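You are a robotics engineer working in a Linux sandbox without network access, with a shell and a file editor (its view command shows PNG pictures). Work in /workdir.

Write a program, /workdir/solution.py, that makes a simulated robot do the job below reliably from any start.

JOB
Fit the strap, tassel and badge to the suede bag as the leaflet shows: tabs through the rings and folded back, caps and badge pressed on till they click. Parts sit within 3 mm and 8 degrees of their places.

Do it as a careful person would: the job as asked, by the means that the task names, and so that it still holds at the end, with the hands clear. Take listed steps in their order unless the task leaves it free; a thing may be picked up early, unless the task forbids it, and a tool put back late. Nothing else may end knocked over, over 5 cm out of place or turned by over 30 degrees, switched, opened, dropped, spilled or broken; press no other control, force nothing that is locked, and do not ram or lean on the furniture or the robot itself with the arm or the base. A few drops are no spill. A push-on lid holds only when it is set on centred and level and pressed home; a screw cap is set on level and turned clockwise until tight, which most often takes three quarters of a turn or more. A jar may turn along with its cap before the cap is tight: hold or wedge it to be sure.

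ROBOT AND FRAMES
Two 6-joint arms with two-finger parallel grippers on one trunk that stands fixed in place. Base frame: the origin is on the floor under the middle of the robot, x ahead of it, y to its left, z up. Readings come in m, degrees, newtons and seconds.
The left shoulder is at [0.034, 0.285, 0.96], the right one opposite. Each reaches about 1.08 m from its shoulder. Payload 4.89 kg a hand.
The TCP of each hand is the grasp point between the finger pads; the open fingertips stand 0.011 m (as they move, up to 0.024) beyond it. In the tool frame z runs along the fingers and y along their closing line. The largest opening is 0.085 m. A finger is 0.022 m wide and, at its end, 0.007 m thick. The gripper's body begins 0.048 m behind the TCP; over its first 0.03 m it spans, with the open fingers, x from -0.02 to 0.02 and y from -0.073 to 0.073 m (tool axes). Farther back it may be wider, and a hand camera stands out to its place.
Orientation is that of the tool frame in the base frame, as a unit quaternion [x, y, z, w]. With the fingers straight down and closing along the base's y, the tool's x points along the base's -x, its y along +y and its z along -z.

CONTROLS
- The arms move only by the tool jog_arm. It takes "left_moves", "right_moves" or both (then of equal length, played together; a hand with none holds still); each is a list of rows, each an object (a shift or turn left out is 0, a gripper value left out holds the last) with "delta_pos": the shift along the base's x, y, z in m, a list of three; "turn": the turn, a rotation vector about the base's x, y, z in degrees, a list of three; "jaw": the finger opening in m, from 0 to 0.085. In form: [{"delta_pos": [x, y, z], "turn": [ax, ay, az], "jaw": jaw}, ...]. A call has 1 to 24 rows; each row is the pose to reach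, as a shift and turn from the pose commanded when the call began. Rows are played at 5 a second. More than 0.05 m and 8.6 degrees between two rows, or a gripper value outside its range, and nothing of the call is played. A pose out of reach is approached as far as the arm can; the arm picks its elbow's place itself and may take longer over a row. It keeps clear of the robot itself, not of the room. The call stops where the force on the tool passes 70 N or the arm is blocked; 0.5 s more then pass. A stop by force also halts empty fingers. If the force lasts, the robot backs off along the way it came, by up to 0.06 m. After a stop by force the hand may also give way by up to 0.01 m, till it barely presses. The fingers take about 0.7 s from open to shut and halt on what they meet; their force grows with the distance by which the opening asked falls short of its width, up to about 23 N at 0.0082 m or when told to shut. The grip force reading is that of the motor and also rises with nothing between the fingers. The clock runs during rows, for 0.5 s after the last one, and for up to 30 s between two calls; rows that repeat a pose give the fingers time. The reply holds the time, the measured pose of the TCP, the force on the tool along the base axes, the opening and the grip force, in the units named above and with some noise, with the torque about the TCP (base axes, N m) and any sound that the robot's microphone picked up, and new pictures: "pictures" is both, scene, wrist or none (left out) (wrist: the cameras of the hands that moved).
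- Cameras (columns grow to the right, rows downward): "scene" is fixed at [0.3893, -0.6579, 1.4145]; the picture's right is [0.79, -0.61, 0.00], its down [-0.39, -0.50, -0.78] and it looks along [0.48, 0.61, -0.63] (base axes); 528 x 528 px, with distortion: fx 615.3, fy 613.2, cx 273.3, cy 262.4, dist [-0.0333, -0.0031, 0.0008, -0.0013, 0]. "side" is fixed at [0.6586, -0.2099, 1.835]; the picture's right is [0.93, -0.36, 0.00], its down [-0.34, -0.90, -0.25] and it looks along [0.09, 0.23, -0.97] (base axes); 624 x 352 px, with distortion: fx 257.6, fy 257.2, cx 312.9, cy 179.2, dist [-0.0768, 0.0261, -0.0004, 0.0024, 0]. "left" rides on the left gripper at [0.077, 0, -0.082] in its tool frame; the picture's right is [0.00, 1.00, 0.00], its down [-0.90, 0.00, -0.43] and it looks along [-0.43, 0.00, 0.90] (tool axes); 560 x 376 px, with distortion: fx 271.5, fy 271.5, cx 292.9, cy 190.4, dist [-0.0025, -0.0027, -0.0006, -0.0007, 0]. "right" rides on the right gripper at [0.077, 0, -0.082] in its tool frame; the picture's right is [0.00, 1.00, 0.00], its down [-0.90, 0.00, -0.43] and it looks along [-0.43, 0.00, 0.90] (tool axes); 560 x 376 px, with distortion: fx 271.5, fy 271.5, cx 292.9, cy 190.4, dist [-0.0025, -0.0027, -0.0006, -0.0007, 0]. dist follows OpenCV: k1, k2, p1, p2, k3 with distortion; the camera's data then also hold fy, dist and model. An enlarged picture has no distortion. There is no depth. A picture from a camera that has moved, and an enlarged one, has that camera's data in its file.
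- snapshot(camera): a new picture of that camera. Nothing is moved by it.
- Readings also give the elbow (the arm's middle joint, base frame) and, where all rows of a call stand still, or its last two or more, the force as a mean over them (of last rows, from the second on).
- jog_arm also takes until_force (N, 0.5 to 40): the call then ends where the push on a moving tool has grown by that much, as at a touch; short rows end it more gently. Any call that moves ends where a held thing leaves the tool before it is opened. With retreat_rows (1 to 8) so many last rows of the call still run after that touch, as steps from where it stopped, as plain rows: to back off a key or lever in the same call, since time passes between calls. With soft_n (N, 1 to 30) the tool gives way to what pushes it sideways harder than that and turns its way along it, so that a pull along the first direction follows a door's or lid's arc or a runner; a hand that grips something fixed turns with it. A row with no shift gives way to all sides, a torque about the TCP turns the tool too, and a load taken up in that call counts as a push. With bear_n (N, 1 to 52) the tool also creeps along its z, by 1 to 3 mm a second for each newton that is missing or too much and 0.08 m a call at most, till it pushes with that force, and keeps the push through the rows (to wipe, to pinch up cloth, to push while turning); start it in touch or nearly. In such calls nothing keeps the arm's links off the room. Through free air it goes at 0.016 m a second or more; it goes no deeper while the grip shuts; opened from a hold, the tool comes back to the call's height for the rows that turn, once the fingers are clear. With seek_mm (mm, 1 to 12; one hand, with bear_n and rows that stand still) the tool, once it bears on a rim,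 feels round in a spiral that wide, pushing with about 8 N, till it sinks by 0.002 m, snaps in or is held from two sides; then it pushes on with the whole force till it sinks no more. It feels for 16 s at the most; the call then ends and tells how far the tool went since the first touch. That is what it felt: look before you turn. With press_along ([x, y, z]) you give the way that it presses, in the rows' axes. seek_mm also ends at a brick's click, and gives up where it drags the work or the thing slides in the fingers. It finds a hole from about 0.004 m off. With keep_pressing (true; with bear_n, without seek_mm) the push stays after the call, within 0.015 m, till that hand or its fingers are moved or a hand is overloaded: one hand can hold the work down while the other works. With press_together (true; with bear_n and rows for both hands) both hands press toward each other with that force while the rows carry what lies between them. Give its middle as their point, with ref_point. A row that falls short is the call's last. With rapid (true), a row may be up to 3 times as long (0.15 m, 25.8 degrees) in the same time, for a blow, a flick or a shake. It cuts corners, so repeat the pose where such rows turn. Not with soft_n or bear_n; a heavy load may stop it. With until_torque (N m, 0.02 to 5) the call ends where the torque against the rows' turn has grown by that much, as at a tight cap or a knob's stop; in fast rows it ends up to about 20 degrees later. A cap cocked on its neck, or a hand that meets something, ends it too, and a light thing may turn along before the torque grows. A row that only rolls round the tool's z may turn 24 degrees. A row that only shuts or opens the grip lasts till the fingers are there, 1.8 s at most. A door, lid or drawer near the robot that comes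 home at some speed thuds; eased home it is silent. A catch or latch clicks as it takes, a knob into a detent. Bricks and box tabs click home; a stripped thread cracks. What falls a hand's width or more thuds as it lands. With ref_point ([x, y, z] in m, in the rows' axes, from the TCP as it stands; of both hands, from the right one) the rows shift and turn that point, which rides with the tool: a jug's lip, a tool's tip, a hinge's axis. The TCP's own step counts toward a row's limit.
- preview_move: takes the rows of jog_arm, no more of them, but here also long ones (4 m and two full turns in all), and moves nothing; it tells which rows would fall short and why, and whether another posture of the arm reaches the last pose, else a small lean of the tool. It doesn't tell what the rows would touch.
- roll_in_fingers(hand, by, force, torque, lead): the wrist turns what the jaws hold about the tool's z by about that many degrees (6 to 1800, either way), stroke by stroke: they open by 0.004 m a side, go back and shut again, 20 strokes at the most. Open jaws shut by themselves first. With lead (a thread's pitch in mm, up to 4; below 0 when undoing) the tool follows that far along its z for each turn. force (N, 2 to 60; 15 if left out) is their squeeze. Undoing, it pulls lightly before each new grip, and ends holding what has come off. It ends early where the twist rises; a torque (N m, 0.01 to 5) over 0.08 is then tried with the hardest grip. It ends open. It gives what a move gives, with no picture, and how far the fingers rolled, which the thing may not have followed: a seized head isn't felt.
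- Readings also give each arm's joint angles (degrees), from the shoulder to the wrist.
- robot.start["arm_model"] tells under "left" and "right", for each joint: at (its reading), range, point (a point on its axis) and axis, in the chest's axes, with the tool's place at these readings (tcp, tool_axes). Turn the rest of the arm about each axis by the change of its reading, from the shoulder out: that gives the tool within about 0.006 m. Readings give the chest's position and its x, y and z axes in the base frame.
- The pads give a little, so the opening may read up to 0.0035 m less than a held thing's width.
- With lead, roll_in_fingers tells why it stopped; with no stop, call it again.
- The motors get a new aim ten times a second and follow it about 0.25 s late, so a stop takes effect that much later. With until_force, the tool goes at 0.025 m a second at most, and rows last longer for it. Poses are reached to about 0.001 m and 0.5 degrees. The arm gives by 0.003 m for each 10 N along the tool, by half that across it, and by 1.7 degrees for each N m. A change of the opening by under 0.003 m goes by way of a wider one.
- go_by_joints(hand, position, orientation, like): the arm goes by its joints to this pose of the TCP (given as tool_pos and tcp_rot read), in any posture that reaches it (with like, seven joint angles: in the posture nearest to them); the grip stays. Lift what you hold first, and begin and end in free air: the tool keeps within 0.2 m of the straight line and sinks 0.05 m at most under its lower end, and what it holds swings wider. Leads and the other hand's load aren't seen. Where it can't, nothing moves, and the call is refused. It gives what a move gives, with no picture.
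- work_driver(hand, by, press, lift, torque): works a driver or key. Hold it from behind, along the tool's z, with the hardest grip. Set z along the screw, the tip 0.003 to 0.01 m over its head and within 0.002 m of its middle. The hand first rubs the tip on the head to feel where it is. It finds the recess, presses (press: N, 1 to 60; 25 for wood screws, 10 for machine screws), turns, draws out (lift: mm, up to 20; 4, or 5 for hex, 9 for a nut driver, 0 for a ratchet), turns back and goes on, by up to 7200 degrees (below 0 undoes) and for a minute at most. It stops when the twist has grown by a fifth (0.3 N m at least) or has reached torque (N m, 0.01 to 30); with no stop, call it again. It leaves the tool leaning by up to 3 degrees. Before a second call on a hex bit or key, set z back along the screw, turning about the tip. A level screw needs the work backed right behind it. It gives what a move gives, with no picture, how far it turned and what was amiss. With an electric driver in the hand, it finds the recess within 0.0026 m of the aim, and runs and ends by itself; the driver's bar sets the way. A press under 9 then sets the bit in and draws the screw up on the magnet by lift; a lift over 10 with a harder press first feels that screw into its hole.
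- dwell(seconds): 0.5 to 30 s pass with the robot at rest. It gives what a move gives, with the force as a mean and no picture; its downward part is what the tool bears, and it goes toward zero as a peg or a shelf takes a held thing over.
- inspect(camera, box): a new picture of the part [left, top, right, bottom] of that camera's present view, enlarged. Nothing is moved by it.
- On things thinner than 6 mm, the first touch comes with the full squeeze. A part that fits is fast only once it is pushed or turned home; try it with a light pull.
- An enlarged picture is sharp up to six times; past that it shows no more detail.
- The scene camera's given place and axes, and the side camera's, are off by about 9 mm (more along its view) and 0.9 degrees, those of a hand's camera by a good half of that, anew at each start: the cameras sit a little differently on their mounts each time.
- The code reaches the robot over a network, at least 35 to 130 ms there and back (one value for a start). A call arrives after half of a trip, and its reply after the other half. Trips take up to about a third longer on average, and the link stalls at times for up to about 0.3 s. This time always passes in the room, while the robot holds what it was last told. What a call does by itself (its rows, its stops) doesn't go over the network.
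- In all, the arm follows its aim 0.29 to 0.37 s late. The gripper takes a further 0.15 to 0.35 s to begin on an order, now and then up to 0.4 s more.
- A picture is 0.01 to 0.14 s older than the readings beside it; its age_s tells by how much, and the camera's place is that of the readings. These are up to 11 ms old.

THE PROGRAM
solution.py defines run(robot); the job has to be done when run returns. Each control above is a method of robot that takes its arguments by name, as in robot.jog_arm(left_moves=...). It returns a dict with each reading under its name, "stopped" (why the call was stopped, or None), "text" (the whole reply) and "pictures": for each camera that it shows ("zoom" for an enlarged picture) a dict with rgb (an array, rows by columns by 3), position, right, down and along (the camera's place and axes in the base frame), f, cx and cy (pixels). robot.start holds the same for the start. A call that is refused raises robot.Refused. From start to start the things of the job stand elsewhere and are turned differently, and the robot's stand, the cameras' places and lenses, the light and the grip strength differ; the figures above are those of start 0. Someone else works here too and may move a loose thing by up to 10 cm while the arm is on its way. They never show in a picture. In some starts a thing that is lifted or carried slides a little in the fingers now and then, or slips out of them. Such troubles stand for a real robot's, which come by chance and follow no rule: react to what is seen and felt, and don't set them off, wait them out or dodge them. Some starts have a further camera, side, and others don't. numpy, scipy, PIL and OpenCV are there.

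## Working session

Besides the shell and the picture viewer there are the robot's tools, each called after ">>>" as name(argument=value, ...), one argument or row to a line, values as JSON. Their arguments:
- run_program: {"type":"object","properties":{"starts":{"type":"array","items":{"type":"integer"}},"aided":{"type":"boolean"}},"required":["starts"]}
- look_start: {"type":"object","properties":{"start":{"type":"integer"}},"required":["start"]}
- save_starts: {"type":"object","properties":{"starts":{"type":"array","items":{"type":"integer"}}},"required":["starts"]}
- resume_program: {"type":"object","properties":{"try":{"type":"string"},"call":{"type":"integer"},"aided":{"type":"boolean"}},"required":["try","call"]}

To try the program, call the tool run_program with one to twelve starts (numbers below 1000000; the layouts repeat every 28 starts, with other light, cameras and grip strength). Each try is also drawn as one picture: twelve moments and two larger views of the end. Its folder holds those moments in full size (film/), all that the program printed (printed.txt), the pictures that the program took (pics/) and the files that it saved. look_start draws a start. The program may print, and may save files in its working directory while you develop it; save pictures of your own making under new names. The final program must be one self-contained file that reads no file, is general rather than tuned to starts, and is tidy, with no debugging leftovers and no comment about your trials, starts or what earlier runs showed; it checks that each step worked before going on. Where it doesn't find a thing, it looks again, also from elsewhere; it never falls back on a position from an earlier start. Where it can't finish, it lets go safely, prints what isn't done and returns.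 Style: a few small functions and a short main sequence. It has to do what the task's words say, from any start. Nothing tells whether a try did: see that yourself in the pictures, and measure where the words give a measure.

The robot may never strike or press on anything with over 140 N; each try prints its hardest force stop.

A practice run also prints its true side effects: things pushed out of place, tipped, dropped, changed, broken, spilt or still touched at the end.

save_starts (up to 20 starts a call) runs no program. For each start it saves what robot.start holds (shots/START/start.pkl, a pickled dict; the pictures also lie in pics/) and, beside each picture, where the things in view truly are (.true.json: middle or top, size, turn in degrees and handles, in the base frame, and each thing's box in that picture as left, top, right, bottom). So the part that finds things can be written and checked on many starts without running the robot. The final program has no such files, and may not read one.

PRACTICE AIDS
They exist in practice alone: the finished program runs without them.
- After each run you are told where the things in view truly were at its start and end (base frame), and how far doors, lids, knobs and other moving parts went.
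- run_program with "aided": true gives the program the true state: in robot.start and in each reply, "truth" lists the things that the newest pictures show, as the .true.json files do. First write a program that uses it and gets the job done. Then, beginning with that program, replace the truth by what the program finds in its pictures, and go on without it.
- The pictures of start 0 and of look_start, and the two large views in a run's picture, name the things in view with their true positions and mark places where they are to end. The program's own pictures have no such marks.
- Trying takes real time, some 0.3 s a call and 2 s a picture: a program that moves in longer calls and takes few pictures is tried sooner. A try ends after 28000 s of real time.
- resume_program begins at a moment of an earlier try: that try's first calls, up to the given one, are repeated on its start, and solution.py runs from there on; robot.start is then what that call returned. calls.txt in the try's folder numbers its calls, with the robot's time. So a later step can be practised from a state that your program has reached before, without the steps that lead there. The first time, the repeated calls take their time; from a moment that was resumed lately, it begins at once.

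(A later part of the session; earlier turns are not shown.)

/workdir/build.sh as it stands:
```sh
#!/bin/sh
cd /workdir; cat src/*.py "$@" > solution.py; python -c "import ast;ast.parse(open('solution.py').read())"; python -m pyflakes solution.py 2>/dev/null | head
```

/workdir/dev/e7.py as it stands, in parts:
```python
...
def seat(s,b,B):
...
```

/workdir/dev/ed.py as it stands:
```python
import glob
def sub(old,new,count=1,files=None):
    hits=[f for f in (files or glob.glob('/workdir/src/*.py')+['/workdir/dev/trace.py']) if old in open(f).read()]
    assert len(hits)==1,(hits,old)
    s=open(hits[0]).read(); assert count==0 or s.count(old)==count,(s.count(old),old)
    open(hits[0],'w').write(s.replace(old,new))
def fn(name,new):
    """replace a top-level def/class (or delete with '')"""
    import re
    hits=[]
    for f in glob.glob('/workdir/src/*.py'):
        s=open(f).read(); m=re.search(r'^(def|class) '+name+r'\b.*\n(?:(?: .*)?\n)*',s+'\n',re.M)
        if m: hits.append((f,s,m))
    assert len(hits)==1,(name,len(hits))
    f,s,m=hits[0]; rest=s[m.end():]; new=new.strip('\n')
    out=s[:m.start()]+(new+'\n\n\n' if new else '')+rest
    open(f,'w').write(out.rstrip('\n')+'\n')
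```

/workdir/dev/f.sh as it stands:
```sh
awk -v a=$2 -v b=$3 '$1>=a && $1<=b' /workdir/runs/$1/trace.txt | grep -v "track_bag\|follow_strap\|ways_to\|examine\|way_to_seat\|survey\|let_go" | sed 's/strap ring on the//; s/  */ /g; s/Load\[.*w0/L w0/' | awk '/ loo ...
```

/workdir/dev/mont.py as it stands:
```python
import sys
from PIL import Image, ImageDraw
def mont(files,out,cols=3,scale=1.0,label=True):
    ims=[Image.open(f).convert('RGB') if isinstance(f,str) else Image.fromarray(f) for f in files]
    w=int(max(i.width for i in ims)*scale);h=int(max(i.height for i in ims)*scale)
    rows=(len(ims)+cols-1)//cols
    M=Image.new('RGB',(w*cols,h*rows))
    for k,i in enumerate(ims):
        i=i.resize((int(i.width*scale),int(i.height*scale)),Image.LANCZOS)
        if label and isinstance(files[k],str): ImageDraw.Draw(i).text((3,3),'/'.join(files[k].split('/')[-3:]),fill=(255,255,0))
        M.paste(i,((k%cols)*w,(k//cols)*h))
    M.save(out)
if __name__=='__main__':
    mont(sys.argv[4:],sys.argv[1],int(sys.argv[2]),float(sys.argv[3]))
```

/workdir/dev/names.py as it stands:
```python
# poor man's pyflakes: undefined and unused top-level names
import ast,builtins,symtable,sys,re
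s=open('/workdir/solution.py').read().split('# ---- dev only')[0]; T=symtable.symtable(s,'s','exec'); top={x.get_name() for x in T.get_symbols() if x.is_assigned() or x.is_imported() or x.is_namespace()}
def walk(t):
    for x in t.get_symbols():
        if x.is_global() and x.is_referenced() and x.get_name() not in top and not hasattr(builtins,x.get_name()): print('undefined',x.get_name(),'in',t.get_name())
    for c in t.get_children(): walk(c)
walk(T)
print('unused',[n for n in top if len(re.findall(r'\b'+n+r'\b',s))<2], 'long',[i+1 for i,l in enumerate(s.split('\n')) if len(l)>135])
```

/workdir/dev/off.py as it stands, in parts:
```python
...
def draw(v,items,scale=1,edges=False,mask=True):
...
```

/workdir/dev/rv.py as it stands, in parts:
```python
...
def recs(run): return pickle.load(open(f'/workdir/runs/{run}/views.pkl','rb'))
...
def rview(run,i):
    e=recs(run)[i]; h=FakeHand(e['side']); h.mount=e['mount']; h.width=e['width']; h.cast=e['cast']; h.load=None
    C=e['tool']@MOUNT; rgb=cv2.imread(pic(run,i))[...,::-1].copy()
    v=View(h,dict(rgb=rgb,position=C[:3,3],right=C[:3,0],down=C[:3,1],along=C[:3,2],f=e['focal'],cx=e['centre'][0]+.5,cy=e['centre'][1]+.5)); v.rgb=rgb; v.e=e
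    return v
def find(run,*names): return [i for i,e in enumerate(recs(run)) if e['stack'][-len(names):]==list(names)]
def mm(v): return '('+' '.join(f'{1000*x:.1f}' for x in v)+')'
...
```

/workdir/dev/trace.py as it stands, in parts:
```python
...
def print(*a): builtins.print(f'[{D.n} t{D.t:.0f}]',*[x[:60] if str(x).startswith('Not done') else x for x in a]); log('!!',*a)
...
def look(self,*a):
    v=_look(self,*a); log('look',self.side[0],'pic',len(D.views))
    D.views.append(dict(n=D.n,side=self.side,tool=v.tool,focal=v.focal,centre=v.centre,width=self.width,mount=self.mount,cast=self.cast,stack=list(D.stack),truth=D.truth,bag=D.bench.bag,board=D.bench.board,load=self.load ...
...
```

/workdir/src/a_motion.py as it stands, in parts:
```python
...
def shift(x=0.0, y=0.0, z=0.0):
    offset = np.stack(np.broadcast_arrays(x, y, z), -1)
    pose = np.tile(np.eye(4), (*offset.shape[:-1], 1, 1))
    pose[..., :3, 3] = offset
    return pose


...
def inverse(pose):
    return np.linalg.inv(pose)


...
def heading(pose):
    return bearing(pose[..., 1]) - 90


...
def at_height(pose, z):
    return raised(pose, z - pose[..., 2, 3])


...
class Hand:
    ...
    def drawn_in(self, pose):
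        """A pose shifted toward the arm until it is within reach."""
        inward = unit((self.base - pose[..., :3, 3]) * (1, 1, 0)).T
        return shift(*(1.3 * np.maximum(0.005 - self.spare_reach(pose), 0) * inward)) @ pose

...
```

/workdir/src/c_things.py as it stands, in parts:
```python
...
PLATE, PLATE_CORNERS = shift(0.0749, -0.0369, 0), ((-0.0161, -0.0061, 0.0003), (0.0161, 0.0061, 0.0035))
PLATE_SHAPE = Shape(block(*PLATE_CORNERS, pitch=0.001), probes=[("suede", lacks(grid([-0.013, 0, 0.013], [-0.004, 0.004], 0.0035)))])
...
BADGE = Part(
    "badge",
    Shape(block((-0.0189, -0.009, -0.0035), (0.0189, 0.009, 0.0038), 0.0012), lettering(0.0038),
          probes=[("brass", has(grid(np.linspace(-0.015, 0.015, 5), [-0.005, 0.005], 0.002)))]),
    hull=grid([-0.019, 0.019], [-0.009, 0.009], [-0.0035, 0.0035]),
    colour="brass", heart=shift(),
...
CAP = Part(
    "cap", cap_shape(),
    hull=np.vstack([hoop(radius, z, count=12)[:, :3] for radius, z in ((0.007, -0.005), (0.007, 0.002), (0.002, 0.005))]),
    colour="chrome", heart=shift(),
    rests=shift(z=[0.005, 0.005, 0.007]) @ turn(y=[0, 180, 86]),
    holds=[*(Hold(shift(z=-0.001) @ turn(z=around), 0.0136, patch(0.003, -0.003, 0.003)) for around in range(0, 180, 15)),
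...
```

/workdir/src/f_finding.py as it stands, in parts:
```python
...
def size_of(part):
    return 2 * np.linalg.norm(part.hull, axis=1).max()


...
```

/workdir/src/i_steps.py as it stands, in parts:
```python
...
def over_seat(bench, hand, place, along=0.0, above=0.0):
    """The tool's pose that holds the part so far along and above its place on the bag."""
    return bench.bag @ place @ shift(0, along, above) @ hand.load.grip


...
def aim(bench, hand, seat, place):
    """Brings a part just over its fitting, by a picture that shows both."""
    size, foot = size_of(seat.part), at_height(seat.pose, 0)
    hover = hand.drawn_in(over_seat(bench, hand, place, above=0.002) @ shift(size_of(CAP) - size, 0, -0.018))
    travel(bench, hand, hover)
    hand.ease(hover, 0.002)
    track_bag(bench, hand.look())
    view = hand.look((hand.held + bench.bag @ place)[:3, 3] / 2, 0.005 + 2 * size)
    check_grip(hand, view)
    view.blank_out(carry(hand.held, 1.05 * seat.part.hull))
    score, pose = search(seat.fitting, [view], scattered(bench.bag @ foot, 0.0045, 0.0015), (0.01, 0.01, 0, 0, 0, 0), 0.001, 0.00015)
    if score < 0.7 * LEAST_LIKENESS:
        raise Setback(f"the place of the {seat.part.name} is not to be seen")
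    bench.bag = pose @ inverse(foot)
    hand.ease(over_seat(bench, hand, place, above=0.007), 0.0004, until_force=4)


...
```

>>> run_program(
  starts=[20,8,28,60,63,66,67,42],
  aided=true,
)

```text
start 20: the program ran to its end; ended at 667 s after 389 calls; force stops 0; side effects: none; picture: runs/026_start20/film.png
truly, at the start (base frame, m): tan suede bag middle [0.867, -0.11, 0.775], turned -95.0 degrees; red tassel middle [0.777, -0.53, 0.756], turned -105.0 degrees; strap ring middle [0.784, 0.279, 0.745], turned -119.0 degrees; strap ring middle [0.755, 0.131, 0.745], turned -28.0 degrees; rivet cap middle [0.758, -0.351, 0.745], turned 32.0 degrees; rivet cap middle [1.009, -0.38, 0.745], turned -79.0 degrees; rivet cap middle [0.975, -0.299, 0.745], turned 69.0 degrees; rivet cap middle [0.711, -0.103, 0.745], turned 79.0 degrees; rivet cap middle [0.725, -0.308, 0.745], turned -20.0 degrees; brass badge middle [0.868, -0.504, 0.761], turned -86.0 degrees
truly, at the end (base frame, m): tan suede bag middle [0.786, -0.059, 0.775], turned 21.0 degrees; red tassel middle [0.79, -0.07, 0.803], turned -159.0 degrees; strap ring middle [0.667, 0.0, 0.801], turned 20.0 degrees; strap ring middle [0.836, 0.064, 0.801], turned 19.0 degrees; rivet cap middle [0.769, -0.013, 0.81], turned 54.0 degrees; rivet cap middle [0.86, -0.001, 0.81], turned -103.0 degrees; rivet cap middle [0.684, -0.044, 0.81], turned 104.0 degrees; rivet cap middle [0.692, -0.065, 0.81], turned 27.0 degrees; rivet cap middle [0.853, 0.019, 0.81], turned 25.0 degrees; brass badge middle [0.871, -0.071, 0.8], turned 21.0 degrees
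truly, parts that move: middle leather tab turns from 90 (shut) to 0 (open) degrees: -0 at the start, -0.2 to 90 on the way, 90 at the end; left leather tab turns from 90 (shut) to 0 (open) degrees: 0 at the start, 0 to 90 on the way, 89.7 at the end; right leather tab turns from 90 (shut) to 0 (open) degrees: 0 at the start, 0 to 90 on the way, 90 at the end
[389 t667] Strap, tassel and badge are fitted.
[389 t667] real 528 pics 124

start 8: the program ran to its end; ended at 838 s after 513 calls; force stops 0; side effects: none; picture: runs/026_start8/film.png
truly, at the start (base frame, m): tan suede bag middle [0.851, 0.073, 0.775], turned 178.0 degrees; red tassel middle [0.652, -0.214, 0.756], turned 108.0 degrees; strap ring middle [0.75, 0.505, 0.745], turned 159.0 degrees; strap ring middle [0.661, 0.3, 0.745], turned -166.0 degrees; rivet cap middle [0.894, -0.103, 0.745], turned -77.0 degrees; rivet cap middle [0.923, -0.151, 0.745], turned -171.0 degrees; rivet cap middle [0.852, -0.171, 0.754], turned 109.0 degrees; rivet cap middle [0.881, -0.357, 0.745], turned -46.0 degrees; rivet cap middle [0.695, -0.285, 0.754], turned -67.0 degrees; brass badge middle [0.756, -0.234, 0.761], turned -82.0 degrees; looped shoulder strap middle [0.691, 0.293, 0.76], its own corners [[0.733, 0.494, 0.745], [0.677, 0.288, 0.746], [0.653, 0.282, 0.746], [0.755, 0.485, 0.745]], 79% lying open; rivet board middle [0.737, -0.186, 0.749], turned -82.0 degrees; right leather tab middle [0.758, 0.006, 0.831], turned to -0.0 degrees (shut 90.0, open 0.0); middle leather tab middle [0.85, 0.049, 0.821], turned to 0.0 degrees (shut 90.0, open 0.0)
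truly, at the end (base frame, m): tan suede bag middle [0.75, 0.06, 0.775], turned 1.0 degrees; red tassel middle [0.749, 0.049, 0.803], turned -179.0 degrees; strap ring middle [0.658, 0.156, 0.801], turned 1.0 degrees; strap ring middle [0.838, 0.158, 0.801], turned -3.0 degrees; rivet cap middle [0.839, 0.111, 0.81], turned -57.0 degrees; rivet cap middle [0.659, 0.087, 0.81], turned -125.0 degrees; rivet cap middle [0.659, 0.109, 0.81], turned -179.0 degrees; rivet cap middle [0.749, 0.109, 0.81], turned -13.0 degrees; rivet cap middle [0.839, 0.089, 0.81], turned -94.0 degrees; brass badge middle [0.825, 0.02, 0.8], turned 0.0 degrees; looped shoulder strap middle [0.752, 0.287, 0.769], its own corners [[0.67, 0.172, 0.8], [0.827, 0.174, 0.8], [0.851, 0.173, 0.8], [0.646, 0.172, 0.8]], 100% lying open
truly, parts that move: right leather tab turns from 90 (shut) to 0 (open) degrees: -0 at the start, -0 to 90 on the way, 89.7 at the end; middle leather tab turns from 90 (shut) to 0 (open) degrees: 0 at the start, -0.3 to 90 on the way, 90 at the end; left leather tab turns from 90 (shut) to 0 (open) degrees: -0 at the start, -0 to 90 on the way, 90 at the end
[342 t572] press on cap 1 of the left-hand tab: the cap is no longer where it was
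[513 t838] Strap, tassel and badge are fitted.
[513 t838] real 685 pics 149

start 28: the program ran to its end; ended at 649 s after 399 calls; force stops 0; side effects: none; picture: runs/026_start28/film.png
truly, at the start (base frame, m): tan suede bag middle [0.793, 0.036, 0.775], turned -171.0 degrees; red tassel middle [0.925, -0.384, 0.752], turned -135.0 degrees; strap ring middle [0.783, 0.494, 0.745], turned 6.0 degrees; strap ring middle [0.791, 0.277, 0.745], turned -19.0 degrees; rivet cap middle [0.724, -0.269, 0.754], turned 6.0 degrees; rivet cap middle [0.772, -0.401, 0.745], turned -120.0 degrees; rivet cap middle [0.95, -0.2, 0.747], turned -92.0 degrees; rivet cap middle [0.947, -0.297, 0.745], turned -61.0 degrees; rivet cap middle [0.695, -0.124, 0.747], turned -175.0 degrees; brass badge middle [0.832, -0.307, 0.761], turned -91.0 degrees; right leather tab middle [0.715, -0.047, 0.831], turned to 0.0 degrees (shut 90.0, open 0.0); middle leather tab middle [0.797, 0.012, 0.821], turned to -0.0 degrees (shut 90.0, open 0.0); rivet board middle [0.82, -0.257, 0.749], turned -91.0 degrees; left leather tab middle [0.893, -0.019, 0.831], turned to 0.0 degrees (shut 90.0, open 0.0)
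truly, at the end (base frame, m): tan suede bag middle [0.751, 0.056, 0.775], turned 1.0 degrees; red tassel middle [0.75, 0.044, 0.803], turned -179.0 degrees; strap ring middle [0.658, 0.151, 0.801], turned 1.0 degrees; strap ring middle [0.839, 0.155, 0.801], turned -4.0 degrees; rivet cap middle [0.84, 0.107, 0.81], turned 44.0 degrees; rivet cap middle [0.84, 0.085, 0.81], turned -58.0 degrees; rivet cap middle [0.66, 0.082, 0.81], turned -45.0 degrees; rivet cap middle [0.75, 0.105, 0.81], turned -58.0 degrees; rivet cap middle [0.66, 0.104, 0.81], turned -77.0 degrees; brass badge middle [0.827, 0.016, 0.8], turned 1.0 degrees; looped shoulder strap middle [0.753, 0.283, 0.768], its own corners [[0.67, 0.167, 0.8], [0.829, 0.172, 0.8], [0.852, 0.171, 0.8], [0.646, 0.166, 0.8]], 100% lying open
truly, parts that move: right leather tab turns from 90 (shut) to 0 (open) degrees: 0 at the start, 0 to 90 on the way, 90 at the end; middle leather tab turns from 90 (shut) to 0 (open) degrees: -0 at the start, -0.4 to 90 on the way, 90 at the end; left leather tab turns from 90 (shut) to 0 (open) degrees: 0 at the start, 0 to 90 on the way, 90 at the end
[399 t648] Strap, tassel and badge are fitted.
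[399 t648] real 508 pics 132

start 60: the program ran to its end; ended at 712 s after 425 calls; force stops 0; side effects: none; picture: runs/026_start60/film.png
truly, at the start (base frame, m): tan suede bag middle [0.774, 0.112, 0.775], turned 1.0 degrees; red tassel middle [0.747, -0.113, 0.747], turned -133.0 degrees; strap ring middle [0.811, 0.607, 0.745], turned 141.0 degrees; strap ring middle [0.663, 0.403, 0.756], turned 120.0 degrees; rivet cap middle [0.997, -0.236, 0.745], turned -175.0 degrees; rivet cap middle [0.925, -0.173, 0.745], turned 19.0 degrees; rivet cap middle [0.961, -0.252, 0.745], turned 80.0 degrees; rivet cap middle [0.756, -0.386, 0.745], turned -146.0 degrees; rivet cap middle [0.911, -0.059, 0.745], turned 171.0 degrees; brass badge middle [0.805, -0.318, 0.761], turned -91.0 degrees; left leather tab middle [0.683, 0.181, 0.831], turned to 0.0 degrees (shut 90.0, open 0.0); middle leather tab middle [0.773, 0.136, 0.821], turned to -0.0 degrees (shut 90.0, open 0.0); right leather tab middle [0.863, 0.184, 0.831], turned to 0.0 degrees (shut 90.0, open 0.0); looped shoulder strap middle [0.767, 0.452, 0.754], its own corners [[0.792, 0.602, 0.745], [0.67, 0.416, 0.743], [0.668, 0.42, 0.766], [0.811, 0.587, 0.746]], 67% lying open; rivet board middle [0.794, -0.268, 0.749], turned -91.0 degrees
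truly, at the end (base frame, m): tan suede bag middle [0.756, 0.076, 0.775], turned -10.0 degrees; red tassel middle [0.755, 0.064, 0.803], turned 170.0 degrees; strap ring middle [0.684, 0.187, 0.801], turned -10.0 degrees; strap ring middle [0.862, 0.154, 0.801], turned -11.0 degrees; rivet cap middle [0.676, 0.14, 0.81], turned -141.0 degrees; rivet cap middle [0.764, 0.124, 0.81], turned 37.0 degrees; rivet cap middle [0.849, 0.087, 0.81], turned 107.0 degrees; rivet cap middle [0.672, 0.118, 0.81], turned -161.0 degrees; rivet cap middle [0.853, 0.109, 0.81], turned -152.0 degrees; brass badge middle [0.823, 0.022, 0.8], turned -10.0 degrees; left leather tab middle [0.675, 0.133, 0.803], turned to 90.0 degrees (shut 90.0, open 0.0)
truly, parts that move: left leather tab turns from 90 (shut) to 0 (open) degrees: 0 at the start, 0 to 90 on the way, 90 at the end; middle leather tab turns from 90 (shut) to 0 (open) degrees: -0 at the start, -0.5 to 90 on the way, 90 at the end; right leather tab turns from 90 (shut) to 0 (open) degrees: 0 at the start, 0 to 90 on the way, 89.9 at the end
[425 t712] Strap, tassel and badge are fitted.
[425 t712] real 607 pics 129

start 63: the program ran to its end; ended at 644 s after 386 calls; force stops 0; side effects: none; picture: runs/026_start63/film.png
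truly, at the start (base frame, m): tan suede bag middle [0.9, -0.087, 0.775], turned 94.0 degrees; red tassel middle [0.671, -0.134, 0.747], turned -161.0 degrees; strap ring middle [0.686, 0.378, 0.745], turned 9.0 degrees; strap ring middle [0.764, 0.319, 0.745], turned 122.0 degrees; rivet cap middle [0.744, -0.247, 0.745], turned -30.0 degrees; rivet cap middle [0.97, -0.278, 0.745], turned 150.0 degrees; rivet cap middle [0.745, -0.145, 0.745], turned 176.0 degrees; rivet cap middle [0.998, -0.4, 0.745], turned 59.0 degrees; rivet cap middle [0.851, -0.369, 0.754], turned 97.0 degrees; brass badge middle [0.799, -0.465, 0.761], turned -99.0 degrees; looped shoulder strap middle [0.643, 0.303, 0.766], its own corners [[0.695, 0.395, 0.745], [0.757, 0.3, 0.745], [0.744, 0.32, 0.745], [0.671, 0.392, 0.745]], 100% lying open; left leather tab middle [0.837, -0.182, 0.831], turned to 0.0 degrees (shut 90.0, open 0.0); rivet board middle [0.795, -0.413, 0.749], turned -99.0 degrees; right leather tab middle [0.823, -0.003, 0.831], turned to 0.0 degrees (shut 90.0, open 0.0)
truly, at the end (base frame, m): tan suede bag middle [0.781, 0.041, 0.775], turned -10.0 degrees; red tassel middle [0.778, 0.031, 0.803], turned 171.0 degrees; strap ring middle [0.708, 0.152, 0.801], turned -9.0 degrees; strap ring middle [0.886, 0.121, 0.801], turned -10.0 degrees; rivet cap middle [0.7, 0.105, 0.81], turned -7.0 degrees; rivet cap middle [0.696, 0.083, 0.81], turned 88.0 degrees; rivet cap middle [0.874, 0.053, 0.81], turned -165.0 degrees; rivet cap middle [0.878, 0.075, 0.81], turned 110.0 degrees; rivet cap middle [0.789, 0.089, 0.81], turned 124.0 degrees; brass badge middle [0.848, -0.013, 0.8], turned -10.0 degrees
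truly, parts that move: left leather tab turns from 90 (shut) to 0 (open) degrees: 0 at the start, 0 to 90 on the way, 90 at the end; right leather tab turns from 90 (shut) to 0 (open) degrees: 0 at the start, 0 to 90 on the way, 90 at the end; middle leather tab turns from 90 (shut) to 0 (open) degrees: -0 at the start, -0.5 to 90 on the way, 90 at the end
[386 t644] Strap, tassel and badge are fitted.
[386 t644] real 511 pics 123

start 66: the program ran to its end; ended at 720 s after 445 calls; force stops 0; side effects: none; picture: runs/026_start66/film.png
truly, at the start (base frame, m): tan suede bag middle [0.766, -0.098, 0.775], turned -90.0 degrees; red tassel middle [0.633, -0.485, 0.758], turned 76.0 degrees; strap ring middle [0.718, 0.325, 0.745], turned -139.0 degrees; strap ring middle [0.709, 0.167, 0.745], turned 171.0 degrees; rivet cap middle [0.905, -0.325, 0.745], turned -65.0 degrees; rivet cap middle [0.858, -0.546, 0.745], turned 155.0 degrees; rivet cap middle [0.824, -0.278, 0.745], turned -102.0 degrees; rivet cap middle [0.865, -0.505, 0.754], turned -115.0 degrees; rivet cap middle [0.924, -0.262, 0.745], turned -114.0 degrees; brass badge middle [0.761, -0.459, 0.761], turned -91.0 degrees; right leather tab middle [0.836, -0.189, 0.831], turned to 0.0 degrees (shut 90.0, open 0.0); rivet board middle [0.75, -0.409, 0.749], turned -91.0 degrees; middle leather tab middle [0.791, -0.098, 0.821], turned to -0.0 degrees (shut 90.0, open 0.0); looped shoulder strap middle [0.778, 0.148, 0.758], its own corners [[0.719, 0.305, 0.745], [0.719, 0.149, 0.745], [0.695, 0.153, 0.746], [0.737, 0.321, 0.745]], 96% lying open; left leather tab middle [0.837, -0.009, 0.831], turned to 0.0 degrees (shut 90.0, open 0.0)
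truly, at the end (base frame, m): tan suede bag middle [0.735, -0.121, 0.775], turned 19.0 degrees; red tassel middle [0.738, -0.133, 0.803], turned -160.0 degrees; strap ring middle [0.618, -0.06, 0.801], turned 19.0 degrees; strap ring middle [0.788, -0.001, 0.801], turned 15.0 degrees; rivet cap middle [0.634, -0.104, 0.81], turned -55.0 degrees; rivet cap middle [0.641, -0.125, 0.81], turned -179.0 degrees; rivet cap middle [0.811, -0.066, 0.81], turned -136.0 degrees; rivet cap middle [0.719, -0.075, 0.81], turned -88.0 degrees; rivet cap middle [0.804, -0.045, 0.81], turned -106.0 degrees; brass badge middle [0.82, -0.136, 0.8], turned 19.0 degrees; left leather tab middle [0.636, -0.11, 0.803], turned to 90.0 degrees (shut 90.0, open 0.0)
truly, parts that move: right leather tab turns from 90 (shut) to 0 (open) degrees: 0 at the start, 0 to 90 on the way, 89.9 at the end; middle leather tab turns from 90 (shut) to 0 (open) degrees: -0 at the start, -1.7 to 90 on the way, 90 at the end; left leather tab turns from 90 (shut) to 0 (open) degrees: 0 at the start, -0.1 to 90 on the way, 90 at the end
[258 t444] press on cap 1 of the left-hand tab: the cap slipped out of the fingers
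[402 t656] press on the badge: the badge did not click
[445 t720] Strap, tassel and badge are fitted.
[445 t720] real 548 pics 139

start 67: the program ran to its end; ended at 716 s after 436 calls; force stops 0; side effects: none; picture: runs/026_start67/film.png
truly, at the start (base frame, m): tan suede bag middle [0.744, 0.077, 0.775], turned -90.0 degrees; red tassel middle [0.768, -0.235, 0.756], turned 76.0 degrees; strap ring middle [0.753, 0.432, 0.745], turned -5.0 degrees; strap ring middle [0.679, 0.372, 0.749], turned 45.0 degrees; rivet cap middle [0.9, -0.035, 0.745], turned 177.0 degrees; rivet cap middle [0.894, -0.129, 0.754], turned -136.0 degrees; rivet cap middle [0.878, -0.415, 0.745], turned 16.0 degrees; rivet cap middle [0.603, -0.001, 0.745], turned 45.0 degrees; rivet cap middle [1.003, -0.259, 0.745], turned 64.0 degrees; brass badge middle [0.847, -0.287, 0.761], turned -72.0 degrees; middle leather tab middle [0.769, 0.077, 0.821], turned to -0.0 degrees (shut 90.0, open 0.0); left leather tab middle [0.815, 0.167, 0.831], turned to 0.0 degrees (shut 90.0, open 0.0); right leather tab middle [0.815, -0.013, 0.831], turned to 0.0 degrees (shut 90.0, open 0.0)
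truly, at the end (base frame, m): tan suede bag middle [0.709, 0.149, 0.775], turned -10.0 degrees; red tassel middle [0.706, 0.138, 0.803], turned 170.0 degrees; strap ring middle [0.636, 0.259, 0.801], turned -9.0 degrees; strap ring middle [0.815, 0.228, 0.801], turned -12.0 degrees; rivet cap middle [0.629, 0.213, 0.81], turned -168.0 degrees; rivet cap middle [0.803, 0.161, 0.81], turned -2.0 degrees; rivet cap middle [0.625, 0.191, 0.81], turned 90.0 degrees; rivet cap middle [0.806, 0.182, 0.81], turned 52.0 degrees; rivet cap middle [0.717, 0.196, 0.81], turned 100.0 degrees; brass badge middle [0.776, 0.095, 0.8], turned -10.0 degrees; left leather tab middle [0.628, 0.206, 0.803], turned to 90.0 degrees (shut 90.0, open 0.0); middle leather tab middle [0.717, 0.191, 0.803], turned to 90.0 degrees (shut 90.0, open 0.0); looped shoulder strap middle [0.748, 0.373, 0.769], its own corners [[0.651, 0.273, 0.8], [0.806, 0.247, 0.8], [0.83, 0.242, 0.8], [0.627, 0.276, 0.8]], 100% lying open
truly, parts that move: middle leather tab turns from 90 (shut) to 0 (open) degrees: -0 at the start, -0.3 to 90 on the way, 90 at the end; left leather tab turns from 90 (shut) to 0 (open) degrees: 0 at the start, 0 to 90 on the way, 90 at the end; right leather tab turns from 90 (shut) to 0 (open) degrees: 0 at the start, 0 to 90 on the way, 89.9 at the end
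[241 t414] press on cap 2 of the right-hand tab: the cap is no longer where it was
[436 t716] Strap, tassel and badge are fitted.
[436 t716] real 598 pics 130

start 42: the program ran to its end; ended at 788 s after 487 calls; force stops 0; side effects: none; picture: runs/026_start42/film.png
truly, at the start (base frame, m): tan suede bag middle [0.862, -0.067, 0.775], turned 3.0 degrees; red tassel middle [0.765, -0.529, 0.747], turned -85.0 degrees; strap ring middle [0.668, 0.304, 0.745], turned -63.0 degrees; strap ring middle [0.665, 0.144, 0.746], turned -94.0 degrees; rivet cap middle [0.856, -0.23, 0.745], turned 49.0 degrees; rivet cap middle [0.947, -0.426, 0.754], turned 40.0 degrees; rivet cap middle [0.931, -0.246, 0.745], turned -79.0 degrees; rivet cap middle [0.893, -0.256, 0.745], turned 69.0 degrees; rivet cap middle [0.748, -0.449, 0.754], turned -19.0 degrees; brass badge middle [0.845, -0.414, 0.761], turned -91.0 degrees; looped shoulder strap middle [0.615, 0.244, 0.699], its own corners [[0.688, 0.301, 0.745], [0.649, 0.157, 0.746], [0.648, 0.133, 0.746], [0.677, 0.322, 0.745]], 68% lying open; left leather tab middle [0.769, -0.001, 0.831], turned to 0.0 degrees (shut 90.0, open 0.0); rivet board middle [0.833, -0.364, 0.749], turned -91.0 degrees; middle leather tab middle [0.861, -0.043, 0.821], turned to -0.0 degrees (shut 90.0, open 0.0); right leather tab middle [0.948, 0.007, 0.831], turned to 0.0 degrees (shut 90.0, open 0.0)
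truly, at the end (base frame, m): tan suede bag middle [0.773, -0.019, 0.775], turned 1.0 degrees; red tassel middle [0.773, -0.031, 0.803], turned -180.0 degrees; strap ring middle [0.681, 0.077, 0.801], turned 2.0 degrees; strap ring middle [0.861, 0.08, 0.801], turned -1.0 degrees; rivet cap middle [0.682, 0.03, 0.81], turned 78.0 degrees; rivet cap middle [0.772, 0.03, 0.81], turned 71.0 degrees; rivet cap middle [0.682, 0.008, 0.81], turned -125.0 degrees; rivet cap middle [0.862, 0.032, 0.81], turned 28.0 degrees; rivet cap middle [0.862, 0.01, 0.81], turned 78.0 degrees; brass badge middle [0.848, -0.059, 0.8], turned 1.0 degrees
truly, parts that move: left leather tab turns from 90 (shut) to 0 (open) degrees: 0 at the start, 0 to 90 on the way, 89.9 at the end; middle leather tab turns from 90 (shut) to 0 (open) degrees: -0 at the start, -1.9 to 90 on the way, 90 at the end; right leather tab turns from 90 (shut) to 0 (open) degrees: 0 at the start, 0 to 90 on the way, 90 at the end
[343 t578] press on cap 2 of the left-hand tab: the cap is no longer where it was
[487 t788] Strap, tassel and badge are fitted.
[487 t788] real 646 pics 148
```

```bash
cd /workdir/dev; ls ../runs/026_start66 | grep -v state; sh f.sh 026_start66 376 420 190; for r in 20 8 28 60 63 66 67 42; do echo $r; grep -E "clear_way|lay_aside|thud" ../runs/026_start$r/trace.txt | cut -c1-120; done
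```

```text
calls.txt
film
film.png
pics
printed.txt
res.pkl
solution.py
trace.txt
views.pkl
p119 p120 378 t620 fit_lying 0.639 (759.9 -458.8 761.5)y-90.6t0 TRUE d(1.1 -0.2 -0.5)y-91.0t0
p121 380 t624 fit_lying 0.609 (760.7 -458.6 761.5)y-90.2t0 TRUE d(0.3 -0.4 -0.5)y-91.0t0
380 t624 > take right (760.7 -458.6 761.5)y-90.2t0 L w0.018]
p122 382 t628 search 0.61 (761.3 -458.7 761.5)y-90.9t0
387 t634 . r (761.4 -458.4 782.9) F [-1.4, 0.8, 0.3] w 0.018
p123 390 t639 search 0.47 (736.3 -125.3 796.0)y19.0t0
p124 391 t639 search 0.62 (0.1 0.1 21.7)y-0.1t180
391 t639 search 0.63 (0.1 0.0 21.7)y-0.4t180
391 t639 check_grip TRUE d(0.2 0.3 0.1)y20.0t1
391 t639 search 0.55 (820.9 -135.4 796.0)y19.0t0
395 t644 aim 
397 t649 . r (821.6 -135.8 821.6) F [0.7, -0.1, 13.8] w 0.018
399 t652 > push_home badge
p125 401 t656 search 0.57 (736.5 -125.5 796.0)y18.8t0
p126 402 t656 search 0.61 (821.8 -135.6 801.3)y18.2t0
402 t656 !! press on the badge: the badge did not click
p127 p128 407 t663 > press_on badge
p129 p130 410 t667 fit_lying 0.711 (821.8 -135.7 801.6)y18.9t3 TRUE d(0.2 -0.3 0.4)y19.0t3
p131 412 t669 fit_lying 0.725 (821.4 -135.8 802.5)y18.8t4 TRUE d(0.6 -0.2 -0.5)y19.0t3
p132 414 t672 fit_lying 0.677 (822.0 -135.8 801.4)y18.9t4 TRUE d(0.0 -0.2 0.6)y19.0t3
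414 t672 > take right (822.0 -135.8 801.4)y18.9t4 L w0.018]
p133 416 t676 search 0.69 (822.1 -135.7 801.4)y18.9t4
20
19 t39  > clear_way  n=25
35 t55   > lay_aside  right -0.100
8
19 t38  > clear_way  n=34
50 t60   > lay_aside  left 0.200
28
19 t39  > clear_way  n=32
60
19 t38  > clear_way  n=11
63
19 t38  > clear_way  n=23
35 t53   > lay_aside  right -0.100
66
19 t37  > clear_way  n=22
38 t57   > lay_aside  right -0.100
67
19 t37  > clear_way  n=20
42
19 t37  > clear_way  n=10
```

```bash
cd /workdir/dev && cat > w4.py <<'E'
from rv import *
ims=[]
for run in [f'026_start{k}' for k in (20,8,28,60,63,66,67,42)]:
    R=recs(run)
    for i in find(run,'aim')[1::2]:
        e=R[i]
        if e['load'][0]!='badge': continue
        v=rview(run,i); B0,B1=e['bag'],R[i+1]['bag']
        fin=[t for x in R[-3:] for t in x['truth'] if 'badge' in t['name']][-1]
        T=inverse(v.tool); 
        f=lambda p: mm(T[:3,:3]@(p-fin['centre']))
        held=v.tool@inverse(e['load'][1]); tb=[t for t in e['truth'] if 'badge' in t['name']]
        print(run,i,'track',f((B0@PLATE)[:3,3]),'fit',f((B1@PLATE)[:3,3]),'held err',mm(T[:3,:3]@(held[:3,3]-tb[0]['centre'])),'roll',round(heading(v.tool)))
        ims.append(draw(v,[(PLATE_SHAPE,B1@PLATE)],2)[100:500,300:820])
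cv2.imwrite('/workdir/v/a.png',np.vstack([np.hstack(ims[k:k+3]) for k in (0,3)])[...,::-1])
E
python w4.py; for r in 20 8 28 60 63 66 67 42; do sed -n '/> press_on *badge/,/press_on *TRUE/p' ../runs/026_start$r/trace.txt | grep -E " \. r|press_on *TRUE" | tail -3 | cut -c1-150; done
```

```text
026_start20 117 track (0.9 0.5 4.0) fit (-0.2 0.3 4.0) held err (0.5 0.3 0.3) roll 20
026_start8 143 track (0.7 0.0 4.0) fit (-1.2 -0.0 4.0) held err (0.9 0.0 -0.4) roll 0
026_start28 128 track (-0.6 -0.3 4.0) fit (-1.3 -0.1 4.0) held err (-1.1 -0.3 0.3) roll -179
026_start60 123 track (0.2 0.7 4.0) fit (-0.5 0.5 4.0) held err (0.6 0.8 0.6) roll -10
026_start63 119 track (0.9 0.4 4.0) fit (0.6 0.4 4.0) held err (-0.3 0.7 -0.5) roll -10
026_start66 124 track (0.7 0.5 4.0) fit (-1.1 0.2 4.0) held err (-0.1 -0.2 -0.2) roll 19
026_start66 135 track (0.9 0.4 4.0) fit (0.7 0.2 4.0) held err (0.1 -0.2 0.7) roll 18
026_start67 126 track (0.7 -0.3 4.0) fit (-0.7 -0.3 4.0) held err (-0.2 -0.0 0.0) roll -10
026_start42 144 track (0.7 -0.6 4.0) fit (-0.3 -0.7 4.0) held err (0.1 -0.1 0.6) roll 1
353 t608    . r (868.2 -503.2 783.0) F [0.8, 0.5, 0.2] w 0.0179
363 t624   . r (870.6 -71.0 820.9) F [-2.1, -3.1, 12.5] w 0.0179 heard: snap
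365 t628  press_on  TRUE badge (74.7 -37.2 4.0)y0t0
486 t793   . r (827.0 20.9 824.0) F [0.1, -0.4, 2.8] w 0.0179
487 t798   . r (824.4 19.5 820.9) F [1.1, 0.1, 1.2] w 0.0179 the right tool went since the first touch: [-0.0026, -0.0012, -0.003] heard: snap stopped
489 t801  press_on  TRUE badge (73.7 -36.9 4.0)y-0t0
376 t604    . r (831.7 -306.3 783.9) F [-0.4, 0.6, -0.6] w 0.0179
386 t620   . r (825.6 16.0 821.8) F [2.5, -0.7, 12.9] w 0.0179 heard: snap
388 t623  press_on  TRUE badge (76.2 -37.0 4.0)y-0t0
391 t659    . r (805.9 -317.4 782.4) F [0.4, 0.1, 0.3] w 0.0181
399 t672   . r (822.1 22.1 820.1) F [-4.0, 1.3, 12.2] w 0.0181 heard: snap
401 t675  press_on  TRUE badge (74.4 -37.4 4.0)y-0t0
364 t604    . r (798.8 -464.9 782.5) F [-0.3, -0.7, 0.7] w 0.018
374 t621   . r (847.4 -12.7 820.7) F [-6.5, -3.7, 14.0] w 0.018 heard: snap
376 t624  press_on  TRUE badge (75.5 -37.3 4.0)y-0t0
433 t698   . r (818.5 -136.4 820.7) F [-1.3, -0.9, 1.7] w 0.018 stopped in row 9 (right hand): F
434 t699   . r (818.7 -136.5 820.3) F [0.4, -0.8, 1.7] w 0.0278 heard: snap
435 t700  press_on  TRUE badge (75.5 -37.1 4.0)y0t0
414 t678    . r (846.4 -286.9 784.0) F [0.6, 0.2, -0.1] w 0.0178
424 t693   . r (776.2 95.0 821.9) F [-0.8, -3.0, 13.2] w 0.0178 heard: snap
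426 t697  press_on  TRUE badge (74.2 -36.6 4.0)y-0t0
474 t762   . r (848.3 -59.1 821.4) F [3.2, 1.0, 0.5] w 0.0182
475 t765   . r (848.7 -59.5 820.1) F [0.6, 0.0, 12.7] w 0.0182 heard: snap
477 t768  press_on  TRUE badge (74.6 -36.2 4.0)y0t0
```

View /workdir/v/a.png

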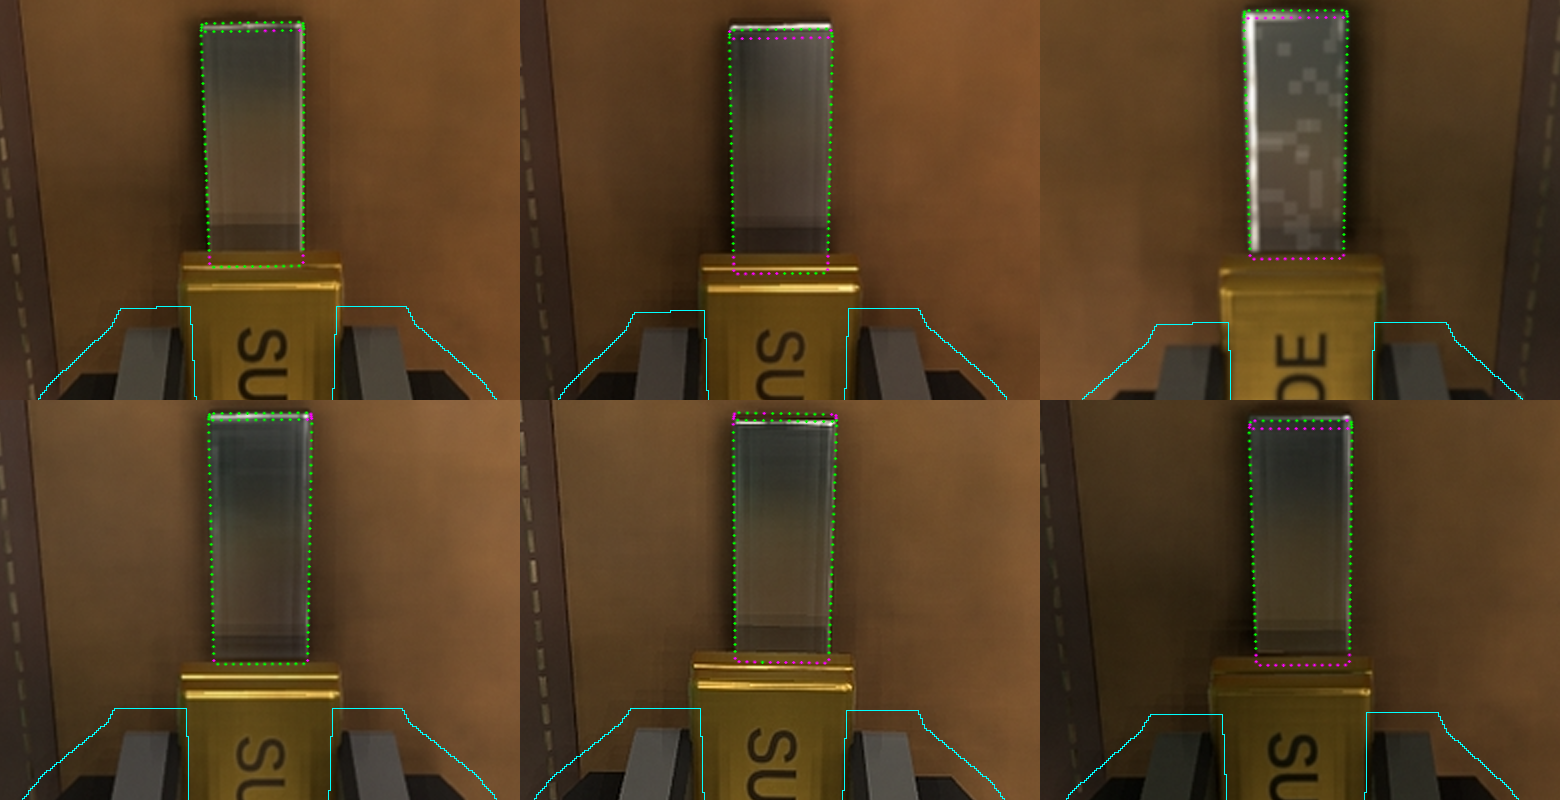

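```bash
cd /workdir/dev && cat > e1.py <<'E'
from ed import *
sub("""    size, foot = size_of(seat.part), at_height(seat.pose, 0)
    hover = hand.drawn_in(over_seat(bench, hand, place, above=0.002) @ shift(size_of(CAP) - size, 0, -0.018))
""","""    stand_off = shift(-0.032 if seat.part is BADGE else 0, 0, -0.018)
    hover = hand.drawn_in(over_seat(bench, hand, place, above=0.002) @ stand_off)
""")
sub("view = hand.look((hand.held + bench.bag @ place)[:3, 3] / 2, 0.005 + 2 * size)","view, foot = hand.look((hand.held + bench.bag @ place)[:3, 3] / 2, 0.005 + 2 * size_of(seat.part)), at_height(seat.pose, 0)")
E
python e1.py; python names.py; cd ..; ./build.sh dev/trace.py dev/x.py
```

```text
unused [] long [442, 1266, 1479, 1541]
```

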